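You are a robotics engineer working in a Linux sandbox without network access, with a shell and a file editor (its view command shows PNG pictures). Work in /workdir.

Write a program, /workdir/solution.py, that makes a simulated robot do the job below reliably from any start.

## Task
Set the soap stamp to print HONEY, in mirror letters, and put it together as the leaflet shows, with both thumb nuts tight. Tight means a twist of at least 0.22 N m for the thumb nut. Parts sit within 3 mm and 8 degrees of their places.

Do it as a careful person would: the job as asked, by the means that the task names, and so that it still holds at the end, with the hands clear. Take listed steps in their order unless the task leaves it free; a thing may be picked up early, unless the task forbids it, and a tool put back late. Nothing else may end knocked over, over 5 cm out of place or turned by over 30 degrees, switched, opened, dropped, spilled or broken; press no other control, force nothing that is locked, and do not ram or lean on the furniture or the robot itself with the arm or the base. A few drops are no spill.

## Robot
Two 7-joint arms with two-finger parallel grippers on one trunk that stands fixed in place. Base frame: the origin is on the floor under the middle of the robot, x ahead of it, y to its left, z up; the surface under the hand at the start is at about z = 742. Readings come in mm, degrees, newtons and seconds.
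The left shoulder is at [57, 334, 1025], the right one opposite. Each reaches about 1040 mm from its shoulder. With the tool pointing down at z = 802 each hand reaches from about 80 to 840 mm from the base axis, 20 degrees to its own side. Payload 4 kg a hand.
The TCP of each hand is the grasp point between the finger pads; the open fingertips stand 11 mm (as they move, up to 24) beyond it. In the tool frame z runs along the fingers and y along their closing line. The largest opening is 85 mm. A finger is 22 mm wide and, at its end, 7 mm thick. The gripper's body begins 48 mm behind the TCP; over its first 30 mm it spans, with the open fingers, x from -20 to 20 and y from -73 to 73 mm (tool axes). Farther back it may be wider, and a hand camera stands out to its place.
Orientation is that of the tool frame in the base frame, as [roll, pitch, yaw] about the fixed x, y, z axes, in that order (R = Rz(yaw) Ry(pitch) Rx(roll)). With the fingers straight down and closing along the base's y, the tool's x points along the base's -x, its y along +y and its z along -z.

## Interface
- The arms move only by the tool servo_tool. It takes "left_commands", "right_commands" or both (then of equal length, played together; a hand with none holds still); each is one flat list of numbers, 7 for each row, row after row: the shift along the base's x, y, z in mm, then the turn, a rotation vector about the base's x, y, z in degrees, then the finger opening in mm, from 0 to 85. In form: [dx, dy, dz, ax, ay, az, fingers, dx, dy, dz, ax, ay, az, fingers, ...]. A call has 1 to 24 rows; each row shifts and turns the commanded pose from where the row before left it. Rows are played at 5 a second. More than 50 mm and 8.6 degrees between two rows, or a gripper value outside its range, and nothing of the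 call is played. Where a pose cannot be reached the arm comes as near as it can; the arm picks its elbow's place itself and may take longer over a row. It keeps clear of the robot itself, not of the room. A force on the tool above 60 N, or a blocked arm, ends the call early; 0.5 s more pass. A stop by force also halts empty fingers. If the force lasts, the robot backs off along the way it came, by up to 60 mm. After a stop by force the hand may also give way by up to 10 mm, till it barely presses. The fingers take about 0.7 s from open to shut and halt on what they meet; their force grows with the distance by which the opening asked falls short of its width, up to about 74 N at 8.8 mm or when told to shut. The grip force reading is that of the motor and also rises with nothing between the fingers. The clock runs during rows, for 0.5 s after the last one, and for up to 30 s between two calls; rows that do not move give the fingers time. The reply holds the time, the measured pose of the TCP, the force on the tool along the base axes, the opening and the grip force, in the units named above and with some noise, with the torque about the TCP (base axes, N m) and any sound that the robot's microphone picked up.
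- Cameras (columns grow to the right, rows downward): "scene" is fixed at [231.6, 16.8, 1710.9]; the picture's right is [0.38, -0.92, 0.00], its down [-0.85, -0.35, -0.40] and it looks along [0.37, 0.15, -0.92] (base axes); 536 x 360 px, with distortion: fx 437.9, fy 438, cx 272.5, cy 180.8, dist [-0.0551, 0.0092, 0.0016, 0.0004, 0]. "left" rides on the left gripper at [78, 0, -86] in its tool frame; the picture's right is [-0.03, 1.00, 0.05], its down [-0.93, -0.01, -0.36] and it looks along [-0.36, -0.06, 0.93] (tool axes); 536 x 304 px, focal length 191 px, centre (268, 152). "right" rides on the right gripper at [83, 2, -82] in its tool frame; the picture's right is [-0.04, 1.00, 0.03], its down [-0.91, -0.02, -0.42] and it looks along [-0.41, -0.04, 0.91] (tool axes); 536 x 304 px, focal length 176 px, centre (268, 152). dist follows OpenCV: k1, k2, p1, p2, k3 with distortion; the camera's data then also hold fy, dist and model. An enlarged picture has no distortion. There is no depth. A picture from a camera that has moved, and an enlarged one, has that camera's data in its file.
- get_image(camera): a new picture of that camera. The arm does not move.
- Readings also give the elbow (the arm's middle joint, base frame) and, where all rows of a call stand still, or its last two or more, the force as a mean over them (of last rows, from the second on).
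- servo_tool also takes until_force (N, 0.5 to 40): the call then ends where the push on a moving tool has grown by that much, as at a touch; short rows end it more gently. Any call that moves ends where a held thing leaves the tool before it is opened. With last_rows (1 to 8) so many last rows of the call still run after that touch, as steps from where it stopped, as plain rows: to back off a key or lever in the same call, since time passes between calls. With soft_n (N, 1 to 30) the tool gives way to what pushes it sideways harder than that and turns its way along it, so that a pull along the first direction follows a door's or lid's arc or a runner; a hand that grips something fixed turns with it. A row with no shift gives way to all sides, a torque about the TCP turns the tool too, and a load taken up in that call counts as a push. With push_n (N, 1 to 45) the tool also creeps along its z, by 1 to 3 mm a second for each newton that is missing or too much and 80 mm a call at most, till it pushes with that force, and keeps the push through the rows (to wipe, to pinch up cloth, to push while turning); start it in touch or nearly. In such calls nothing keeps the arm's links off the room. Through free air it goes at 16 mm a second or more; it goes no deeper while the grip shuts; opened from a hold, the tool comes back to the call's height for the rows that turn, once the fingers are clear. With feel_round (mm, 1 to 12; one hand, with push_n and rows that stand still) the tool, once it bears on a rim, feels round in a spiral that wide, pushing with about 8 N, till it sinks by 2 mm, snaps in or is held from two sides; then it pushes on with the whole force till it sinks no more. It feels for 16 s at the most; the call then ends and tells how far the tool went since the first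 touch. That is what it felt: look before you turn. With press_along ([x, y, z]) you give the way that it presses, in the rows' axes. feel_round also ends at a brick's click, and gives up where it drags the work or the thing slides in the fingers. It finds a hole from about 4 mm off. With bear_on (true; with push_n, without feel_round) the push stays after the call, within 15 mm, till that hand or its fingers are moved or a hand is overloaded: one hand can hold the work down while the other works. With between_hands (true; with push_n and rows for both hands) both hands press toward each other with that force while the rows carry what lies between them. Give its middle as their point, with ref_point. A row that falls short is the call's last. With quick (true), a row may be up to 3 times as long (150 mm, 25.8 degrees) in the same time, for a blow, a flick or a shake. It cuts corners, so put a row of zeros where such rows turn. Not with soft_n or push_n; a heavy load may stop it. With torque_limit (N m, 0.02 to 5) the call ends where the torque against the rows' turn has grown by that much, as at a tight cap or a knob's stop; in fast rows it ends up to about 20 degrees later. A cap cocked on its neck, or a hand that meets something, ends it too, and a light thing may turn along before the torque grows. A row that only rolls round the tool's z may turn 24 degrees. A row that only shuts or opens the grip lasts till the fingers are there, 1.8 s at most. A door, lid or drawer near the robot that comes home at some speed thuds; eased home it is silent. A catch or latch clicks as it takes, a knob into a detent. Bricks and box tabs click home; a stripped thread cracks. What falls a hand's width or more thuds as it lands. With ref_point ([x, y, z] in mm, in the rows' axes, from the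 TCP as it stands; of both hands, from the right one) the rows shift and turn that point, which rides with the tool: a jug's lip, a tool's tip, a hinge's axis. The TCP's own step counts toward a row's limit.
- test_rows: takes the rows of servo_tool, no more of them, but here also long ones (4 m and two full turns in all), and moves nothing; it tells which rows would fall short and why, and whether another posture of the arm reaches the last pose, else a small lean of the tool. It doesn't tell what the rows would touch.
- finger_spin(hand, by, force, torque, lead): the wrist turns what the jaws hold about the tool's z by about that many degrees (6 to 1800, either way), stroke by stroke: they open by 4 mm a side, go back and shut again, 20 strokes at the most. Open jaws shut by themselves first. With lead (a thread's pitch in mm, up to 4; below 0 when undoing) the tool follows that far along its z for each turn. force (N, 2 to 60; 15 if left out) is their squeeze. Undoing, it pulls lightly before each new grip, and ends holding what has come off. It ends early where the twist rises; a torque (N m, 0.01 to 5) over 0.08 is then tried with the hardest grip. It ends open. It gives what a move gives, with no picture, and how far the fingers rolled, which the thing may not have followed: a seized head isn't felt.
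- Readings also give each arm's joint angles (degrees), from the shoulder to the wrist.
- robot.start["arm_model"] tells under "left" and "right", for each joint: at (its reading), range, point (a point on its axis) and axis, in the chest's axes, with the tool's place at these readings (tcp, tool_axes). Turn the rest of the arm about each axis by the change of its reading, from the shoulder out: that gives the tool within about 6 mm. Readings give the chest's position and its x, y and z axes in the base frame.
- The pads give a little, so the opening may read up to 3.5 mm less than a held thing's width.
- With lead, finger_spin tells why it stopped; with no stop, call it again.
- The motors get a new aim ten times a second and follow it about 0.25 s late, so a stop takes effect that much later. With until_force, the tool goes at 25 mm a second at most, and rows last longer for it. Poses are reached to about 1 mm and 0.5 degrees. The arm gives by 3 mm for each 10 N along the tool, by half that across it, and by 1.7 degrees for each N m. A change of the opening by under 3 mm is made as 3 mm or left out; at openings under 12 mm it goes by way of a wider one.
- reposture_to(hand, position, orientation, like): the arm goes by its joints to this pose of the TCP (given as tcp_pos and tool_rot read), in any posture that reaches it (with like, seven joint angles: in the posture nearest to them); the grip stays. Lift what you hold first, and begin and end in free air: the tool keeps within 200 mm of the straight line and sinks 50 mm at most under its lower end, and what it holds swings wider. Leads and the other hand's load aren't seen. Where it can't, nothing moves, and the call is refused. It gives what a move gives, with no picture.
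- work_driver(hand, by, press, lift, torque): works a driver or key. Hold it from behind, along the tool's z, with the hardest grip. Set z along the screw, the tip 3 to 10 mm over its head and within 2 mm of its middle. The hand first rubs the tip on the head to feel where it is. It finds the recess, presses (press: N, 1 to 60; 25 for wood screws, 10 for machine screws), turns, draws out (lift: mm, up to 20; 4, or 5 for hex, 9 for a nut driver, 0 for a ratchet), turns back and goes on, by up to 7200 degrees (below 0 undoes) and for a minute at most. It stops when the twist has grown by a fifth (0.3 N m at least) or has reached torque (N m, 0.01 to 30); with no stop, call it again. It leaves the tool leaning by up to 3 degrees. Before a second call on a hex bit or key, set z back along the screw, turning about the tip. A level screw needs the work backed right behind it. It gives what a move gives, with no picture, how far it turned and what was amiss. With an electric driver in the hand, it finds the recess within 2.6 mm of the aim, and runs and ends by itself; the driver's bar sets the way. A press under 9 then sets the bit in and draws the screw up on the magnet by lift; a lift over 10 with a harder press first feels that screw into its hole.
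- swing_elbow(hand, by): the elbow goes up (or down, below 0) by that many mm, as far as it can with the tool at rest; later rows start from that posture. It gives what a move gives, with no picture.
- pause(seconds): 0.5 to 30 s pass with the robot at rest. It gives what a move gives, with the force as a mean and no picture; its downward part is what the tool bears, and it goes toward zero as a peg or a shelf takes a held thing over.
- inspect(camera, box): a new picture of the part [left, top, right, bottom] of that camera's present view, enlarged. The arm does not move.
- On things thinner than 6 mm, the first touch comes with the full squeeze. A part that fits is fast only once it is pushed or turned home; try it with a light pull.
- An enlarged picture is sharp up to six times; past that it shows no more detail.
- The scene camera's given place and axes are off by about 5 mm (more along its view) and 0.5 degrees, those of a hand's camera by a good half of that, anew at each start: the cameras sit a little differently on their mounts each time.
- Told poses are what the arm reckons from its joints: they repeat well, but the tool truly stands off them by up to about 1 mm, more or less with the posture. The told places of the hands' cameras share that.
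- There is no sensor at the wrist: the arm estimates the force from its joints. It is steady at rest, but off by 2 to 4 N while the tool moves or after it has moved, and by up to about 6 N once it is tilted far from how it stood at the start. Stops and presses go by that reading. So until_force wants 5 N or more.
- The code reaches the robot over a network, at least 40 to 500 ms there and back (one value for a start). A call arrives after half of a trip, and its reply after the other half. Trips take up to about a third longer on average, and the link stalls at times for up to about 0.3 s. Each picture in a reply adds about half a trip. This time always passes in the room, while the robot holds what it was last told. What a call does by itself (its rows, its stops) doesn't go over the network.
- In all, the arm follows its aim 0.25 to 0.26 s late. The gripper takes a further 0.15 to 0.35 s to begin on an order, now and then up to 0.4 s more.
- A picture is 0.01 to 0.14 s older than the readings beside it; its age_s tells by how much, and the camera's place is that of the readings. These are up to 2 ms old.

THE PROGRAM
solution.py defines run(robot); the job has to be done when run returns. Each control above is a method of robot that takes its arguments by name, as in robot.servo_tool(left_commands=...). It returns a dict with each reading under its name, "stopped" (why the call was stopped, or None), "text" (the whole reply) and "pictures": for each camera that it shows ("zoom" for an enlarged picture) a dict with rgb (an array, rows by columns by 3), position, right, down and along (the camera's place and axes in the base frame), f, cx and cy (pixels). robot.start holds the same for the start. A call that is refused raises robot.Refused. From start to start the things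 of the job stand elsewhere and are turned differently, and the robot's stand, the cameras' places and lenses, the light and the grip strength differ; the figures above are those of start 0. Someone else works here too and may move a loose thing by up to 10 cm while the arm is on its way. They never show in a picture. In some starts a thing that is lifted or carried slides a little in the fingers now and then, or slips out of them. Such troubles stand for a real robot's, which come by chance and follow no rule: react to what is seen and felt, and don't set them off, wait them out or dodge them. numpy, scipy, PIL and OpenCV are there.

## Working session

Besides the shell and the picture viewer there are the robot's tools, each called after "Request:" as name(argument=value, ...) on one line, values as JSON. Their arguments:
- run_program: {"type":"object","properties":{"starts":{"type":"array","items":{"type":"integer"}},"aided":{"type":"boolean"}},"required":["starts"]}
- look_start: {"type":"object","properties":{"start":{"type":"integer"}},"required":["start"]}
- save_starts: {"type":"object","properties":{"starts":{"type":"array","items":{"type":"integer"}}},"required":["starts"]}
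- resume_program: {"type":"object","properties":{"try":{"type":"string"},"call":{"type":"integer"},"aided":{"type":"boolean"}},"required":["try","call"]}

Start 0 reads:
t: 0.0
left_tcp_pos: [474.5, 265.1, 1004.0]
left_tool_rot: [180.0, 0.1, -180.0]
left_wrist_force: [0.0, 0.0, 0.0]
left_torque: [0.0, 0.0, 0.0]
left_gripper_width: 85.2
left_grasp_force: 0.1
left_joint angles: [-34.9, 34.3, -71.5, 92.1, 33.1, 77.8, 139.2]
left_elbow: [245.1, 471.0, 1376.0]
right_tcp_pos: [426.5, -172.0, 1083.8]
right_tool_rot: [179.9, 0.0, 180.0]
right_wrist_force: [0.0, 0.0, 0.0]
right_torque: [0.0, 0.0, 0.0]
right_gripper_width: 85.2
right_grasp_force: 0.2
right_joint angles: [-16.0, 19.4, -54.9, 84.6, 15.8, 84.1, 140.9]
right_elbow: [187.0, -375.1, 1423.2]
chest position: [0.0, -0.1, 1024.9]
chest axes: [[1.0, 0.0004, 0.0], [-0.0004, 1.0, 0.0], [0.0, 0.0, 1.0]]
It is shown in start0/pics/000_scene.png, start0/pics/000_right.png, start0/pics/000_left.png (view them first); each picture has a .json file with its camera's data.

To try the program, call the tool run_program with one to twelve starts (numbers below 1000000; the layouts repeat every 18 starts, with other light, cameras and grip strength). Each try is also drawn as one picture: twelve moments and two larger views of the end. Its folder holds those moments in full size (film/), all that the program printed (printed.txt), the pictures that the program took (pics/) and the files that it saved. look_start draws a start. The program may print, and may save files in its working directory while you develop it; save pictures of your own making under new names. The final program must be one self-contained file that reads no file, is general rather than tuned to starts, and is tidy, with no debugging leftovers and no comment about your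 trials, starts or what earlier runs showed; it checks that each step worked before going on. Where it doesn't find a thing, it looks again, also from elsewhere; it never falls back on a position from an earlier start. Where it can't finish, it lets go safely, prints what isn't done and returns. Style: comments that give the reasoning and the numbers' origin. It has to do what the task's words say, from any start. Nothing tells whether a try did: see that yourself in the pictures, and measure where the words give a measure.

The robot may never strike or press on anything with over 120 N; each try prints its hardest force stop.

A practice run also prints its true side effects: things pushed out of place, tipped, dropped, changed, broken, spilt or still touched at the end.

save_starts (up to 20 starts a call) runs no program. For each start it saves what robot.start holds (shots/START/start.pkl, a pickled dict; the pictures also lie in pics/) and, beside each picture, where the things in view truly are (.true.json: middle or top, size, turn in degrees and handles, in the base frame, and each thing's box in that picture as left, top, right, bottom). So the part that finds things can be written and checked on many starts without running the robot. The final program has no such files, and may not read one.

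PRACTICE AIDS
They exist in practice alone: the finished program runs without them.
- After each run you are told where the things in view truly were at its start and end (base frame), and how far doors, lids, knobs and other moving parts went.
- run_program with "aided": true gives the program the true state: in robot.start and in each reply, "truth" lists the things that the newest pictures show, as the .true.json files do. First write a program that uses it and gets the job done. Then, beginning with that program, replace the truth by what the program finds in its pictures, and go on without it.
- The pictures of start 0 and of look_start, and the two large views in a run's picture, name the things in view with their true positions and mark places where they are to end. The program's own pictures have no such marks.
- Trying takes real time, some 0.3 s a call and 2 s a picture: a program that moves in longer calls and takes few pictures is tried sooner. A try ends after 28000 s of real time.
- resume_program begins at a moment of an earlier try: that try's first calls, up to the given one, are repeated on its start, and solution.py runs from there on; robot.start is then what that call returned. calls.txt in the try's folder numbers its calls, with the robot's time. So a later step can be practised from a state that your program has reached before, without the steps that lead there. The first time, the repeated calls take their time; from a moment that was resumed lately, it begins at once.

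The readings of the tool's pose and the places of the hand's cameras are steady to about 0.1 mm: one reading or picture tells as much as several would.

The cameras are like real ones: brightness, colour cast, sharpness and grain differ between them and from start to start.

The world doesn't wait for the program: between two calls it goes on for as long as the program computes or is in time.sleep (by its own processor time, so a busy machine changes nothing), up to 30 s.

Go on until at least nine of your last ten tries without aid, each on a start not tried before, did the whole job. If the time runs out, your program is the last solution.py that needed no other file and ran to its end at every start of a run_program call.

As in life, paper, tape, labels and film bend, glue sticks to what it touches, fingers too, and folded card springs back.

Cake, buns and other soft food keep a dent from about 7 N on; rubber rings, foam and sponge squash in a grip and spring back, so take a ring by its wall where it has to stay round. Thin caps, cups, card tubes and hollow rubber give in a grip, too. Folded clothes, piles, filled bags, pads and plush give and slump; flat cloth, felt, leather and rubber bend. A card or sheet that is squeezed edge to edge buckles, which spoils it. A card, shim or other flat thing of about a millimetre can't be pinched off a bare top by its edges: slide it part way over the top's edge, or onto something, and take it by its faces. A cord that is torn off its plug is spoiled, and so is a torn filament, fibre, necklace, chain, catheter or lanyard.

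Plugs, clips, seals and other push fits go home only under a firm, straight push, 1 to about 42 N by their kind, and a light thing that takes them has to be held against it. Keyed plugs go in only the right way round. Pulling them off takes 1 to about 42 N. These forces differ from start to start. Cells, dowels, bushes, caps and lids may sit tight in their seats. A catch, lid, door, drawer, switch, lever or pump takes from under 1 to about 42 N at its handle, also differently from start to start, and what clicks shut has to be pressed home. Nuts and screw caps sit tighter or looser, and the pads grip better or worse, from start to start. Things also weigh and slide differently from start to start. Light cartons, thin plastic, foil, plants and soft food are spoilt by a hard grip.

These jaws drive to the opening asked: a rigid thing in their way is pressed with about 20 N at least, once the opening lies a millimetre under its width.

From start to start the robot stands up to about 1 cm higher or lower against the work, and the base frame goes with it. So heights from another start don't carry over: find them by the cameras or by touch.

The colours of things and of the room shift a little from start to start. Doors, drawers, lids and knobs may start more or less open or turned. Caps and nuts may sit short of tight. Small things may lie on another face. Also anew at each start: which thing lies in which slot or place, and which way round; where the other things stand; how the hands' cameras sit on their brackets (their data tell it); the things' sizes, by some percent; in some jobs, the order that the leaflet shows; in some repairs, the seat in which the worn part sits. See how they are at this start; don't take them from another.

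```bash
cd /workdir && ls -laR . | head -50 && cat start0/pics/*.json
```

```text
.:
total 16
drwxr-xr-x  4 agent agent 4096 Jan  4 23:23 .
drwxr-xr-x 22 root  root  4096 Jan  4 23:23 ..
drwxr-xr-x  2 agent agent 4096 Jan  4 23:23 pics
drwxr-xr-x  3 agent agent 4096 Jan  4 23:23 start0

./pics:
total 8
drwxr-xr-x 2 agent agent 4096 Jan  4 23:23 .
drwxr-xr-x 4 agent agent 4096 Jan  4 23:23 ..

./start0:
total 12
drwxr-xr-x 3 agent agent 4096 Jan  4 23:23 .
drwxr-xr-x 4 agent agent 4096 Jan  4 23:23 ..
drwxr-xr-x 2 agent agent 4096 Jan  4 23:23 pics

./start0/pics:
total 732
drwxr-xr-x 2 agent agent   4096 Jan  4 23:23 .
drwxr-xr-x 3 agent agent   4096 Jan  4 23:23 ..
-rw-r--r-- 1 agent agent    198 Jan  1  1970 000_left.json
-rw-r--r-- 1 agent agent 226735 Jan  1  1970 000_left.png
-rw-r--r-- 1 agent agent    197 Jan  1  1970 000_right.json
-rw-r--r-- 1 agent agent 219103 Jan  1  1970 000_right.png
-rw-r--r-- 1 agent agent    272 Jan  1  1970 000_scene.json
-rw-r--r-- 1 agent agent 274881 Jan  1  1970 000_scene.png
{"position": [396.8, 265.0, 1090.1], "right": [0.0333, 0.9982, -0.0506], "down": [0.9316, -0.0126, 0.3634], "along": [0.3621, -0.0592, -0.9302], "f": 191.4, "cx": 268.0, "cy": 152.0, "age_s": 0.075}{"position": [343.3, -169.4, 1165.7], "right": [0.0394, 0.9988, -0.0281], "down": [0.9093, -0.0242, 0.4153], "along": [0.4141, -0.0419, -0.9092], "f": 175.6, "cx": 268.0, "cy": 152.0, "age_s": 0.1}{"position": [231.6, 16.8, 1710.9], "right": [0.3822, -0.9241, 0.0], "down": [-0.8483, -0.3508, -0.3967], "along": [0.3666, 0.1516, -0.918], "f": 437.9, "cx": 272.5, "cy": 180.8, "fy": 438.0, "dist": [-0.0551, 0.0092, 0.0016, 0.0004, 0], "model": "radial", "age_s": 0.101}
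```

View /workdir/start0/pics/000_scene.png

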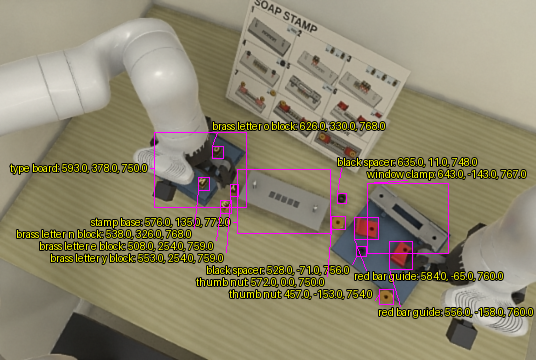

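View /workdir/start0/pics/000_right.png

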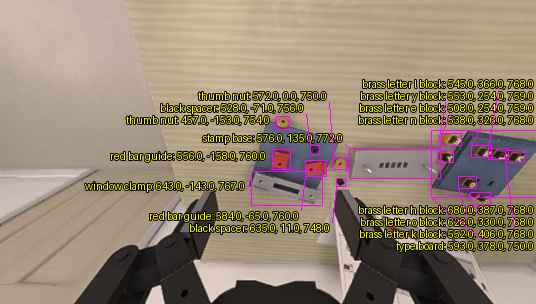

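View /workdir/start0/pics/000_left.png

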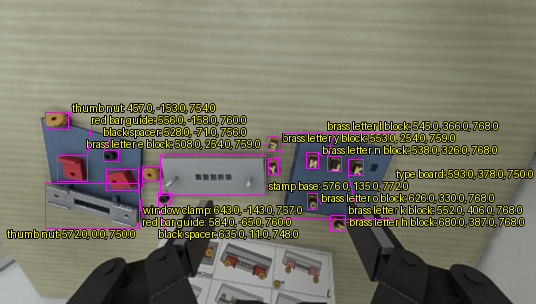

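Request:
save_starts(starts=[0,1,2,3,4,5,6,7,8,9,10,11,12,13,14,15,16,17])

```text
shots/0: start.pkl, pics/000_scene.true.json, pics/000_right.true.json, pics/000_left.true.json
shots/1: start.pkl, pics/000_scene.true.json, pics/000_right.true.json, pics/000_left.true.json
shots/2: start.pkl, pics/000_scene.true.json, pics/000_right.true.json, pics/000_left.true.json
shots/3: start.pkl, pics/000_scene.true.json, pics/000_right.true.json, pics/000_left.true.json
shots/4: start.pkl, pics/000_scene.true.json, pics/000_right.true.json, pics/000_left.true.json
shots/5: start.pkl, pics/000_scene.true.json, pics/000_right.true.json, pics/000_left.true.json
shots/6: start.pkl, pics/000_scene.true.json, pics/000_right.true.json, pics/000_left.true.json
shots/7: start.pkl, pics/000_scene.true.json, pics/000_right.true.json, pics/000_left.true.json
shots/8: start.pkl, pics/000_scene.true.json, pics/000_right.true.json, pics/000_left.true.json
shots/9: start.pkl, pics/000_scene.true.json, pics/000_right.true.json, pics/000_left.true.json
shots/10: start.pkl, pics/000_scene.true.json, pics/000_right.true.json, pics/000_left.true.json
shots/11: start.pkl, pics/000_scene.true.json, pics/000_right.true.json, pics/000_left.true.json
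shots/12: start.pkl, pics/000_scene.true.json, pics/000_right.true.json, pics/000_left.true.json
shots/13: start.pkl, pics/000_scene.true.json, pics/000_right.true.json, pics/000_left.true.json
shots/14: start.pkl, pics/000_scene.true.json, pics/000_right.true.json, pics/000_left.true.json
shots/15: start.pkl, pics/000_scene.true.json, pics/000_right.true.json, pics/000_left.true.json
shots/16: start.pkl, pics/000_scene.true.json, pics/000_right.true.json, pics/000_left.true.json
shots/17: start.pkl, pics/000_scene.true.json, pics/000_right.true.json, pics/000_left.true.json
```

```bash
cd /workdir && cat > solution.py <<'E'
def run(robot):
    print({k:v for k,v in robot.start.items() if k not in ('pictures',)})
    print([m for m in dir(robot) if not m.startswith('_')])
    for cam,box in [('scene',[215,0,420,175]),('scene',[225,0,325,80]),('scene',[280,30,370,110]),('scene',[320,50,410,130]),('scene',[220,50,310,130]),('scene',[260,80,350,150]),('scene',[300,100,390,175]),
        ('scene',[235,165,340,235]),('scene',[325,180,455,310]),('left',[150,135,290,215]),('left',[30,105,170,235]),('left',[265,130,400,235])]:
        r=robot.inspect(camera=cam,box=box)
        print(r['text']); print({k:(v if k!='rgb' else v.shape) for k,v in r['pictures']['zoom'].items()}, list(r.keys()))
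E
nproc; free -g; python3 -c "import cv2,scipy,numpy;print(cv2.__version__,scipy.__version__,numpy.__version__)"; pip list 2>/dev/null
```

```text
2
               total        used        free      shared  buff/cache   available
Mem:               3           0           3           0           0           3
Swap:              0           0           0
4.12.0 1.16.1 2.3.5
```

Request:
run_program(starts=[0], aided=true)

```text
start 0: the program ran to its end; ended at 3 s after 12 calls; force stops 0; side effects: none; picture: runs/002_start0/film.png
truly, at the start (base frame, mm): stamp base middle [576.0, 135.0, 772.0], turned -91.0 degrees; brass letter h block middle [680.0, 387.0, 768.0], turned 153.0 degrees; brass letter o block middle [626.0, 330.0, 768.0], turned 80.0 degrees; brass letter n block middle [538.0, 326.0, 768.0], turned 80.0 degrees; brass letter e block middle [508.0, 254.0, 759.0], turned 68.0 degrees; brass letter y block middle [553.0, 254.0, 759.0], turned 101.0 degrees; window clamp middle [643.0, -143.0, 767.0], turned 70.0 degrees; black spacer middle [528.0, -71.0, 756.0], turned 174.0 degrees; red bar guide middle [584.0, -65.0, 760.0], turned -80.0 degrees; black spacer middle [635.0, 11.0, 748.0], turned -17.0 degrees; red bar guide middle [556.0, -158.0, 760.0], turned -14.0 degrees; thumb nut middle [572.0, 0.0, 750.0], turned 124.0 degrees; thumb nut middle [457.0, -153.0, 754.0], turned 87.0 degrees; brass letter l block middle [545.0, 366.0, 768.0], turned 80.0 degrees; brass letter k block middle [552.0, 406.0, 768.0], turned -100.0 degrees; type board middle [593.0, 378.0, 750.0], turned -100.0 degrees
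truly, at the end (base frame, mm): stamp base middle [576.0, 135.0, 772.0], turned -91.0 degrees; brass letter h block middle [680.0, 387.0, 768.0], turned 153.0 degrees; brass letter o block middle [626.0, 330.0, 768.0], turned 80.0 degrees; brass letter n block middle [538.0, 326.0, 768.0], turned 80.0 degrees; brass letter e block middle [508.0, 254.0, 759.0], turned 68.0 degrees; brass letter y block middle [553.0, 254.0, 759.0], turned 101.0 degrees; window clamp middle [643.0, -143.0, 767.0], turned 70.0 degrees; black spacer middle [528.0, -71.0, 756.0], turned 174.0 degrees; red bar guide middle [584.0, -65.0, 760.0], turned -80.0 degrees; black spacer middle [635.0, 11.0, 748.0], turned -17.0 degrees; red bar guide middle [556.0, -158.0, 760.0], turned -14.0 degrees; thumb nut middle [572.0, 0.0, 750.0], turned 124.0 degrees; thumb nut middle [457.0, -153.0, 754.0], turned 87.0 degrees; brass letter l block middle [545.0, 366.0, 768.0], turned 80.0 degrees; brass letter k block middle [552.0, 406.0, 768.0], turned -100.0 degrees; type board middle [593.0, 378.0, 750.0], turned -100.0 degrees
'cx': 102.4, 'cy': 513.3, 'age_s': 0.075, 'rgb': (357, 536, 3)} ['stopped', 'text', '5.07 times; it has an f, cx and cy of its own', 'truth', 'pictures']
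4.73 times; it has an f, cx and cy of its own
{'position': array([ 231.6,   16.8, 1710.9]), 'right': array([ 0.3822, -0.9241,  0.    ]), 'down': array([-0.8483, -0.3508, -0.3967]), 'along': array([ 0.3666,  0.1516, -0.918 ]), 'f': 2070.8, 'cx': -76.8, 'cy': 384.6, 'age_s': 0.09, 'rgb': (357, 536, 3)} ['stopped', 'text', '4.73 times; it has an f, cx and cy of its own', 'truth', 'pictures']
5.10 times; it has an f, cx and cy of its own
{'position': array([ 231.6,   16.8, 1710.9]), 'right': array([ 0.3822, -0.9241,  0.    ]), 'down': array([-0.8483, -0.3508, -0.3967]), 'along': array([ 0.3666,  0.1516, -0.918 ]), 'f': 2232.0, 'cx': 191.3, 'cy': 80.8, 'age_s': 0.093, 'rgb': (357, 536, 3)} ['stopped', 'text', '5.10 times; it has an f, cx and cy of its own', 'truth', 'pictures']
2.72 times; it has an f, cx and cy of its own
{'position': array([ 231.6,   16.8, 1710.9]), 'right': array([ 0.3822, -0.9241,  0.    ]), 'down': array([-0.8483, -0.3508, -0.3967]), 'along': array([ 0.3666,  0.1516, -0.918 ]), 'f': 1189.3, 'cx': -54.4, 'cy': 2.4, 'age_s': 0.088, 'rgb': (357, 536, 3)} ['stopped', 'text', '2.72 times; it has an f, cx and cy of its own', 'truth', 'pictures']
3.80 times; it has an f, cx and cy of its own
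{'position': array([ 396.9,  264.9, 1090.1]), 'right': array([ 0.0337,  0.9982, -0.0506]), 'down': array([ 0.9316, -0.013 ,  0.3634]), 'along': array([ 0.362 , -0.0593, -0.9302]), 'f': 727.4, 'cx': 450.4, 'cy': 64.6, 'age_s': 0.102, 'rgb': (304, 536, 3)} ['stopped', 'text', '3.80 times; it has an f, cx and cy of its own', 'truth', 'pictures']
2.34 times; it has an f, cx and cy of its own
{'position': array([ 396.9,  264.9, 1090.1]), 'right': array([ 0.0336,  0.9982, -0.0506]), 'down': array([ 0.9316, -0.013 ,  0.3634]), 'along': array([ 0.362 , -0.0593, -0.9302]), 'f': 447.6, 'cx': 626.7, 'cy': 109.9, 'age_s': 0.074, 'rgb': (304, 536, 3)} ['stopped', 'text', '2.34 times; it has an f, cx and cy of its own', 'truth', 'pictures']
2.90 times; it has an f, cx and cy of its own
{'position': array([ 396.9,  264.9, 1090.1]), 'right': array([ 0.0336,  0.9982, -0.0506]), 'down': array([ 0.9316, -0.013 ,  0.3634]), 'along': array([ 0.362 , -0.0593, -0.9303]), 'f': 554.2, 'cx': 81.3, 'cy': 63.7, 'age_s': 0.1, 'rgb': (304, 536, 3)} ['stopped', 'text', '2.90 times; it has an f, cx and cy of its own', 'truth', 'pictures']
```

```bash
cd /workdir && ls -R runs | head -80; head -c 9000 runs/002_start0/printed.txt; echo; cat shots/0/pics/000_scene.true.json; ls shots/0 shots/0/pics
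```

```text
runs:
002_start0

runs/002_start0:
calls.txt
film
film.png
pics
printed.txt
solution.py

runs/002_start0/film:
00_0s.png
01_0s.png
02_0s.png
03_0s.png
04_0s.png
05_0s.png
06_3s.png
07_3s.png
08_3s.png
09_3s.png
10_3s.png
11_3s.png

runs/002_start0/pics:
000_left.json
000_left.png
000_right.json
000_right.png
000_scene.json
000_scene.png
001_zoom.json
001_zoom.png
002_zoom.json
002_zoom.png
003_zoom.json
003_zoom.png
004_zoom.json
004_zoom.png
005_zoom.json
005_zoom.png
006_zoom.json
006_zoom.png
007_zoom.json
007_zoom.png
008_zoom.json
008_zoom.png
009_zoom.json
009_zoom.png
010_zoom.json
010_zoom.png
011_zoom.json
011_zoom.png
012_zoom.json
012_zoom.png
{'stopped': None, 'text': 't: 0.0\nleft_tcp_pos: [474.5, 265.1, 1004.0]\nleft_tool_rot: [180.0, 0.1, -180.0]\nleft_wrist_force: [0.0, 0.0, 0.0]\nleft_torque: [0.0, 0.0, 0.0]\nleft_gripper_width: 85.2\nleft_grasp_force: 0.1\nleft_joint angles: [-34.9, 34.3, -71.5, 92.1, 33.1, 77.8, 139.2]\nleft_elbow: [245.1, 471.0, 1376.0]\nright_tcp_pos: [426.5, -172.0, 1083.8]\nright_tool_rot: [179.9, 0.0, 180.0]\nright_wrist_force: [0.0, 0.0, 0.0]\nright_torque: [0.0, 0.0, 0.0]\nright_gripper_width: 85.2\nright_grasp_force: 0.2\nright_joint angles: [-16.0, 19.4, -54.9, 84.6, 15.8, 84.1, 140.9]\nright_elbow: [187.0, -375.1, 1423.2]\nchest position: [0.0, -0.1, 1024.9]\nchest axes: [[1.0, 0.0004, 0.0], [-0.0004, 1.0, 0.0], [0.0, 0.0, 1.0]]', 't': 0.0, 'left_tcp_pos': [474.5, 265.1, 1004.0], 'left_tool_rot': [180.0, 0.1, -180.0], 'left_wrist_force': [0.0, 0.0, 0.0], 'left_torque': [0.0, 0.0, 0.0], 'left_gripper_width': 85.2, 'left_grasp_force': 0.1, 'left_joint angles': [-34.9, 34.3, -71.5, 92.1, 33.1, 77.8, 139.2], 'left_elbow': [245.1, 471.0, 1376.0], 'right_tcp_pos': [426.5, -172.0, 1083.8], 'right_tool_rot': [179.9, 0.0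, 180.0], 'right_wrist_force': [0.0, 0.0, 0.0], 'right_torque': [0.0, 0.0, 0.0], 'right_gripper_width': 85.2, 'right_grasp_force': 0.2, 'right_joint angles': [-16.0, 19.4, -54.9, 84.6, 15.8, 84.1, 140.9], 'right_elbow': [187.0, -375.1, 1423.2], 'chest position': [0.0, -0.1, 1024.9], 'chest axes': [[1.0, 0.0004, 0.0], [-0.0004, 1.0, 0.0], [0.0, 0.0, 1.0]], 'truth': [{'name': 'stamp base', 'centre': [576.0, 135.0, 772.0], 'size': [203.0, 81.0, 61.0], 'yaw': -91.0, 'tilt': 0, 'foot_top_z': [742.0, 803.0]}, {'name': 'brass letter h block', 'centre': [680.0, 387.0, 768.0], 'size': [14.0, 22.0, 36.0], 'yaw': 153.0, 'tilt': 0, 'foot_top_z': [750.0, 785.0]}, {'name': 'brass letter o block', 'centre': [626.0, 330.0, 768.0], 'size': [14.0, 22.0, 36.0], 'yaw': 80.0, 'tilt': 0, 'foot_top_z': [750.0, 785.0]}, {'name': 'brass letter n block', 'centre': [538.0, 326.0, 768.0], 'size': [14.0, 22.0, 36.0], 'yaw': 80.0, 'tilt': 0, 'foot_top_z': [750.0, 785.0]}, {'name': 'brass letter e block', 'centre': [508.0, 254.0, 759.0], 'size': [14.0, 22.0, 36.0], 'yaw': 68.0, 'tilt': 0, 'foot_top_z': [742.0, 777.0]}, {'name': 'brass letter y block', 'centre': [553.0, 254.0, 759.0], 'size': [14.0, 22.0, 36.0], 'yaw': 101.0, 'tilt': 0, 'foot_top_z': [742.0, 777.0]}, {'name': 'window clamp', 'centre': [643.0, -143.0, 767.0], 'size': [193.0, 51.0, 11.0], 'yaw': 70.0, 'tilt': 0, 'foot_top_z': [762.0, 773.0]}, {'name': 'black spacer', 'centre': [528.0, -71.0, 756.0], 'size': [20.0, 20.0, 13.0], 'yaw': 174.0, 'tilt': 0, 'foot_top_z': [750.0, 763.0]}, {'name': 'red bar guide', 'centre': [584.0, -65.0, 760.0], 'size': [49.0, 37.0, 20.0], 'yaw': -80.0, 'tilt': 0, 'foot_top_z': [750.0, 770.0]}, {'name': 'black spacer', 'centre': [635.0, 11.0, 748.0], 'size': [20.0, 20.0, 13.0], 'yaw': -17.0, 'tilt': 0, 'foot_top_z':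 [742.0, 755.0]}, {'name': 'red bar guide', 'centre': [556.0, -158.0, 760.0], 'size': [49.0, 37.0, 20.0], 'yaw': -14.0, 'tilt': 0, 'foot_top_z': [750.0, 770.0]}, {'name': 'thumb nut', 'centre': [572.0, 0.0, 750.0], 'size': [30.0, 30.0, 16.0], 'yaw': 124.0, 'tilt': 0, 'foot_top_z': [742.0, 758.0]}, {'name': 'thumb nut', 'centre': [457.0, -153.0, 754.0], 'size': [30.0, 30.0, 16.0], 'yaw': 87.0, 'tilt': 43, 'foot_top_z': [735.0, 773.0]}, {'name': 'brass letter l block', 'centre': [545.0, 366.0, 768.0], 'size': [14.0, 22.0, 36.0], 'yaw': 80.0, 'tilt': 0, 'foot_top_z': [750.0, 785.0]}, {'name': 'brass letter k block', 'centre': [552.0, 406.0, 768.0], 'size': [14.0, 22.0, 36.0], 'yaw': -100.0, 'tilt': 0, 'foot_top_z': [750.0, 785.0]}, {'name': 'type board', 'centre': [593.0, 378.0, 750.0], 'size': [183.0, 173.0, 16.0], 'yaw': -100.0, 'tilt': 0, 'foot_top_z': [742.0, 758.0]}], 'arm_model': {'left': {'at': [-34.88, 34.29, -71.45, 92.09, 33.13, 77.85, 139.24], 'range': [[-175.0, 175.0], [-126.0, 126.0], [-175.0, 175.0], [2.0, 145.0], [-175.0, 175.0], [-117.0, 117.0], [-175.0, 175.0]], 'point': [[60.0, 330.0, -128.4], [56.9, 334.4, 0.0], [150.5, 407.4, 173.8], [244.8, 470.7, 351.0], [396.2, 333.0, 310.8], [474.5, 265.3, 288.7], [474.6, 265.0, 121.2]], 'axis': [[0.0, 0.0, -1.0], [-0.5719, 0.8203, 0.0], [0.4621, 0.3222, 0.8262], [0.4606, 0.7089, -0.5341], [0.7405, -0.6387, -0.2092], [0.6532, 0.7572, 0.0004], [0.0013, -0.0006, -1.0]], 'slides': [False, False, False, False, False, False, False], 'tcp': [474.8, 264.9, -20.8], 'tool_axes': [[-1.0, 0.0005, -0.0013], [0.0005, 1.0, -0.0006], [0.0013, -0.0006, -1.0]]}, 'right': {'at': [-15.95, 19.36, -54.9, 84.63, 15.76, 84.09, 140.94], 'range': [[-175.0, 175.0], [-126.0, 126.0], [-175.0, 175.0], [2.0, 145.0], [-175.0, 175.0], [-117.0, 117.0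], [-175.0, 175.0]], 'point': [[60.0, -330.0, -128.4], [58.5, -335.2, 0.0], [123.8, -360.5, 198.5], [187.2, -374.8, 398.7], [344.6, -239.4, 379.3], [426.3, -172.9, 368.5], [426.3, -172.4, 201.1]], 'axis': [[0.0, 0.0, 1.0], [0.2748, 0.9615, 0.0], [-0.3188, 0.0911, -0.9434], [-0.5841, 0.765, 0.2713], [-0.773, -0.6263, 0.1015], [-0.6294, 0.7771, 0.0011], [-0.0005, -0.0018, 1.0]], 'slides': [False, False, False, False, False, False, False], 'tcp': [426.4, -172.2, 59.0], 'tool_axes': [[-1.0, 0.0009, -0.0005], [0.0009, 1.0, 0.0018], [0.0005, 0.0018, -1.0]]}}}
['Refused', 'start']
2.00 times; it has an f, cx and cy of its own
{'position': array([ 231.6,   16.8, 1710.9]), 'right': array([ 0.3822, -0.9241,  0.    ]), 'down': array([-0.8483, -0.3508, -0.3967]), 'along': array([ 0.3666,  0.1516, -0.918 ]), 'f': 877.9, 'cx': 175.9, 'cy': 368.9, 'age_s': 0.09, 'rgb': (357, 536, 3)} ['stopped', 'text', '2.00 times; it has an f, cx and cy of its own', 'truth', 'pictures']
4.37 times; it has an f, cx and cy of its own
{'position': array([ 231.6,   16.8, 1710.9]), 'right': array([ 0.3822, -0.9241,  0.    ]), 'down': array([-0.8483, -0.3508, -0.3967]), 'along': array([ 0.3666,  0.1516, -0.918 ]), 'f': 1913.4, 'cx': 257.1, 'cy': 799.4, 'age_s': 0.072, 'rgb': (357, 536, 3)} ['stopped', 'text', '4.37 times; it has an f, cx and cy of its own', 'truth', 'pictures']
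4.38 times; it has an f, cx and cy of its own
{'position': array([ 231.6,   16.8, 1710.9]), 'right': array([ 0.3822, -0.9241,  0.    ]), 'down': array([-0.8483, -0.3508, -0.3967]), 'along': array([ 0.3666,  0.1516, -0.918 ]), 'f': 1919.4, 'cx': 35.7, 'cy': 668.2, 'age_s': 0.102, 'rgb': (357, 536, 3)} ['stopped', 'text', '4.38 times; it has an f, cx and cy of its own', 'truth', 'pictures']
4.38 times; it has an f, cx and cy of its own
{'position': array([ 231.6,   16.8, 1710.9]), 'right': array([ 0.3822, -0.9241,  0.    ]), 'down': array([-0.8483, -0.3508, -0.3967]), 'along': array([ 0.3666,  0.1516, -0.918 ]), 'f': 1919.4, 'cx': -141.1, 'cy': 580.2, 'age_s': 0.074, 'rgb': (357, 536, 3)} ['stopped', 'text', '4.38 times; it has an f, cx and cy of its own', 'truth', 'pictures']
4.42 times; it has an f, cx and cy of its own
{'position': array([ 231.6,   16.8, 1710.9]), 'right': array([ 0.3822, -0.9241,  0.    ]), 'down': array([-0.8483, -0.3508, -0.3967]), 'along': array([ 0.3666,  0.1516, -0.918 ]), 'f': 1935.3, 'cx': 301.5, 'cy': 582.1, 'age_s': 0.089, 'rgb': (357, 536, 3)} ['stopped', 'text', '4.42 times; it has an f, cx and cy of its own', 'truth', 'pictures']
5.07 times; it has an f, cx and cy of its own
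{'position': array([ 231.6,   16.8, 1710.9]), 'right': array([ 0.3822, -0.9241,  0.    ]), 'down': array([-0.8483, -0.3508, -0.3967]), 'along': array([ 0.3666,  0.1516, -0.918 ]), 'f': 2218.7, 'cx': 102.4, 'cy': 513.3, 'age_s': 0.075, 'rgb': (357, 536, 3)} ['stopped', 'text', '5.07 times; it has an f, cx and cy of its own', 'truth', 'pictures']
4.73 times; it has an f, cx and cy of its own
{'position': array([ 231.6,   16.8, 1710.9]), 'right': array([ 0.3822, -0.9241,  0.    ]), 'down': array([-0.8483, -0.3508, -0.3967]), 'along': array([ 0.3666,  0.1516, -0.918 ]), 'f': 2070.8, 'cx': -76.8, 'cy': 384.6, 'age_s': 0.09, 'rgb': (357, 536, 3)} ['stopped', 'text', '4.73 times; it has an f, cx and cy of its own', 'truth', 'pictures']
5.10 times; it has an f, cx and cy of its own
{'position': array([ 231.6,   16.8, 1710.9]), 'right': array([ 0.3822, -0.9241,  0.    ]), 'down': array([-0.8483, -0.3508, -0.3967]), 'along': array([ 0.3666,  0.1516, -0.918 ]), 'f': 2232.0, 'cx': 191.3, 'cy': 80.8, 'age_s': 0.093, 'rgb': (357, 536, 3)} ['stopped', 'text', '5.10 times; it has an f, cx and cy of its own', 'truth', 'pictures']
2.72 times; it has an f, cx and cy of its own
{'position': array([ 231.6,   16.8, 1710.9]), 'right': array([ 0.3822, -0.9241,  0.    ]), 'down': array([-0.8483, -0.3508, -0.3967]), 'along': array([ 0.3666,  0.1516, -0.918 ]), 'f': 1189.3, 'cx': -54.4, 'cy': 2.4, 'age_s': 0.088, 'rgb': (357, 536, 3)} ['stopped', 'text', '2.72 times; it has an f, cx and cy of its own', 'truth', 'pictures']
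3.80 times; it has an f, cx and cy of its own
{'position': array([ 396.9,  264.9, 1090.1]), 'right': array([ 0.0337,  0.9982, -0.0506]), 'down': array([ 0.
{"time_s": 0.0, "things": [{"name": "stamp base", "centre": [576.0, 135.0, 772.0], "size": [203.0, 81.0, 61.0], "yaw": -91.0, "tilt": 0, "foot_top_z": [742.0, 803.0], "box": [237, 169, 330, 233]}, {"name": "brass letter h block", "centre": [680.0, 387.0, 768.0], "size": [14.0, 22.0, 36.0], "yaw": 153.0, "tilt": 0, "foot_top_z": [750.0, 785.0]}, {"name": "brass letter o block", "centre": [626.0, 330.0, 768.0], "size": [14.0, 22.0, 36.0], "yaw": 80.0, "tilt": 0, "foot_top_z": [750.0, 785.0], "box": [212, 146, 223, 158]}, {"name": "brass letter n block", "centre": [538.0, 326.0, 768.0], "size": [14.0, 22.0, 36.0], "yaw": 80.0, "tilt": 0, "foot_top_z": [750.0, 785.0], "box": [198, 177, 209, 190]}, {"name": "brass letter e block", "centre": [508.0, 254.0, 759.0], "size": [14.0, 22.0, 36.0], "yaw": 68.0, "tilt": 0, "foot_top_z": [742.0, 777.0], "box": [220, 200, 231, 213]}, {"name": "brass letter y block", "centre": [553.0, 254.0, 759.0], "size": [14.0, 22.0, 36.0], "yaw": 101.0, "tilt": 0, "foot_top_z": [742.0, 777.0], "box": [230, 184, 238, 196]}, {"name": "window clamp", "centre": [643.0, -143.0, 767.0], "size": [193.0, 51.0, 11.0], "yaw": 70.0, "tilt": 0, "foot_top_z": [762.0, 773.0], "box": [367, 183, 448, 253]}, {"name": "black spacer", "centre": [528.0, -71.0, 756.0], "size": [20.0, 20.0, 13.0], "yaw": 174.0, "tilt": 0, "foot_top_z": [750.0, 763.0], "box": [356, 246, 366, 256]}, {"name": "red bar guide", "centre": [584.0, -65.0, 760.0], "size": [49.0, 37.0, 20.0], "yaw": -80.0, "tilt": 0, "foot_top_z": [750.0, 770.0], "box": [354, 217, 378, 239]}, {"name": "black spacer", "centre": [635.0, 11.0, 748.0], "size": [20.0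, 20.0, 13.0], "yaw": -17.0, "tilt": 0, "foot_top_z": [742.0, 755.0], "box": [337, 193, 346, 203]}, {"name": "red bar guide", "centre": [556.0, -158.0, 760.0], "size": [49.0, 37.0, 20.0], "yaw": -14.0, "tilt": 0, "foot_top_z": [750.0, 770.0], "box": [389, 241, 412, 269]}, {"name": "thumb nut", "centre": [572.0, 0.0, 750.0], "size": [30.0, 30.0, 16.0], "yaw": 124.0, "tilt": 0, "foot_top_z": [742.0, 758.0], "box": [331, 216, 345, 229]}, {"name": "thumb nut", "centre": [457.0, -153.0, 754.0], "size": [30.0, 30.0, 16.0], "yaw": 87.0, "tilt": 43, "foot_top_z": [735.0, 773.0], "box": [379, 289, 393, 304]}, {"name": "brass letter l block", "centre": [545.0, 366.0, 768.0], "size": [14.0, 22.0, 36.0], "yaw": 80.0, "tilt": 0, "foot_top_z": [750.0, 785.0]}, {"name": "brass letter k block", "centre": [552.0, 406.0, 768.0], "size": [14.0, 22.0, 36.0], "yaw": -100.0, "tilt": 0, "foot_top_z": [750.0, 785.0]}, {"name": "type board", "centre": [593.0, 378.0, 750.0], "size": [183.0, 173.0, 16.0], "yaw": -100.0, "tilt": 0, "foot_top_z": [742.0, 758.0], "box": [154, 132, 246, 207]}]}shots/0:
pics
start.pkl

shots/0/pics:
000_left.json
000_left.png
000_left.true.json
000_right.json
000_right.png
000_right.true.json
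000_scene.json
000_scene.png
000_scene.true.json
```

```bash
cd /workdir && mkdir -p tools && cat > tools/mont.py <<'E'
import sys,cv2,numpy as np
def mont(files,out,cols=2,scale=1.0):
    ims=[cv2.imread(f) if isinstance(f,str) else f for f in files]
    if scale!=1: ims=[cv2.resize(i,None,fx=scale,fy=scale,interpolation=cv2.INTER_CUBIC if scale>1 else cv2.INTER_AREA) for i in ims]
    h=max(i.shape[0] for i in ims);w=max(i.shape[1] for i in ims)
    rows=(len(ims)+cols-1)//cols
    M=np.zeros((rows*h,cols*w,3),np.uint8)
    for k,i in enumerate(ims):
        M[k//cols*h:k//cols*h+i.shape[0],k%cols*w:k%cols*w+i.shape[1]]=i
    cv2.imwrite(out,M)
if __name__=='__main__':
    mont(sys.argv[4:],sys.argv[1],int(sys.argv[2]),float(sys.argv[3]))
E
P=runs/002_start0/pics; python3 tools/mont.py pics/a.png 1 2 $P/001_zoom.png; python3 tools/mont.py pics/b.png 3 1 $P/00[2-7]_zoom.png;  python3 tools/mont.py pics/c.png 3 1 $P/00[8-9]_zoom.png $P/01?_zoom.png
```

```text
(no output)
```

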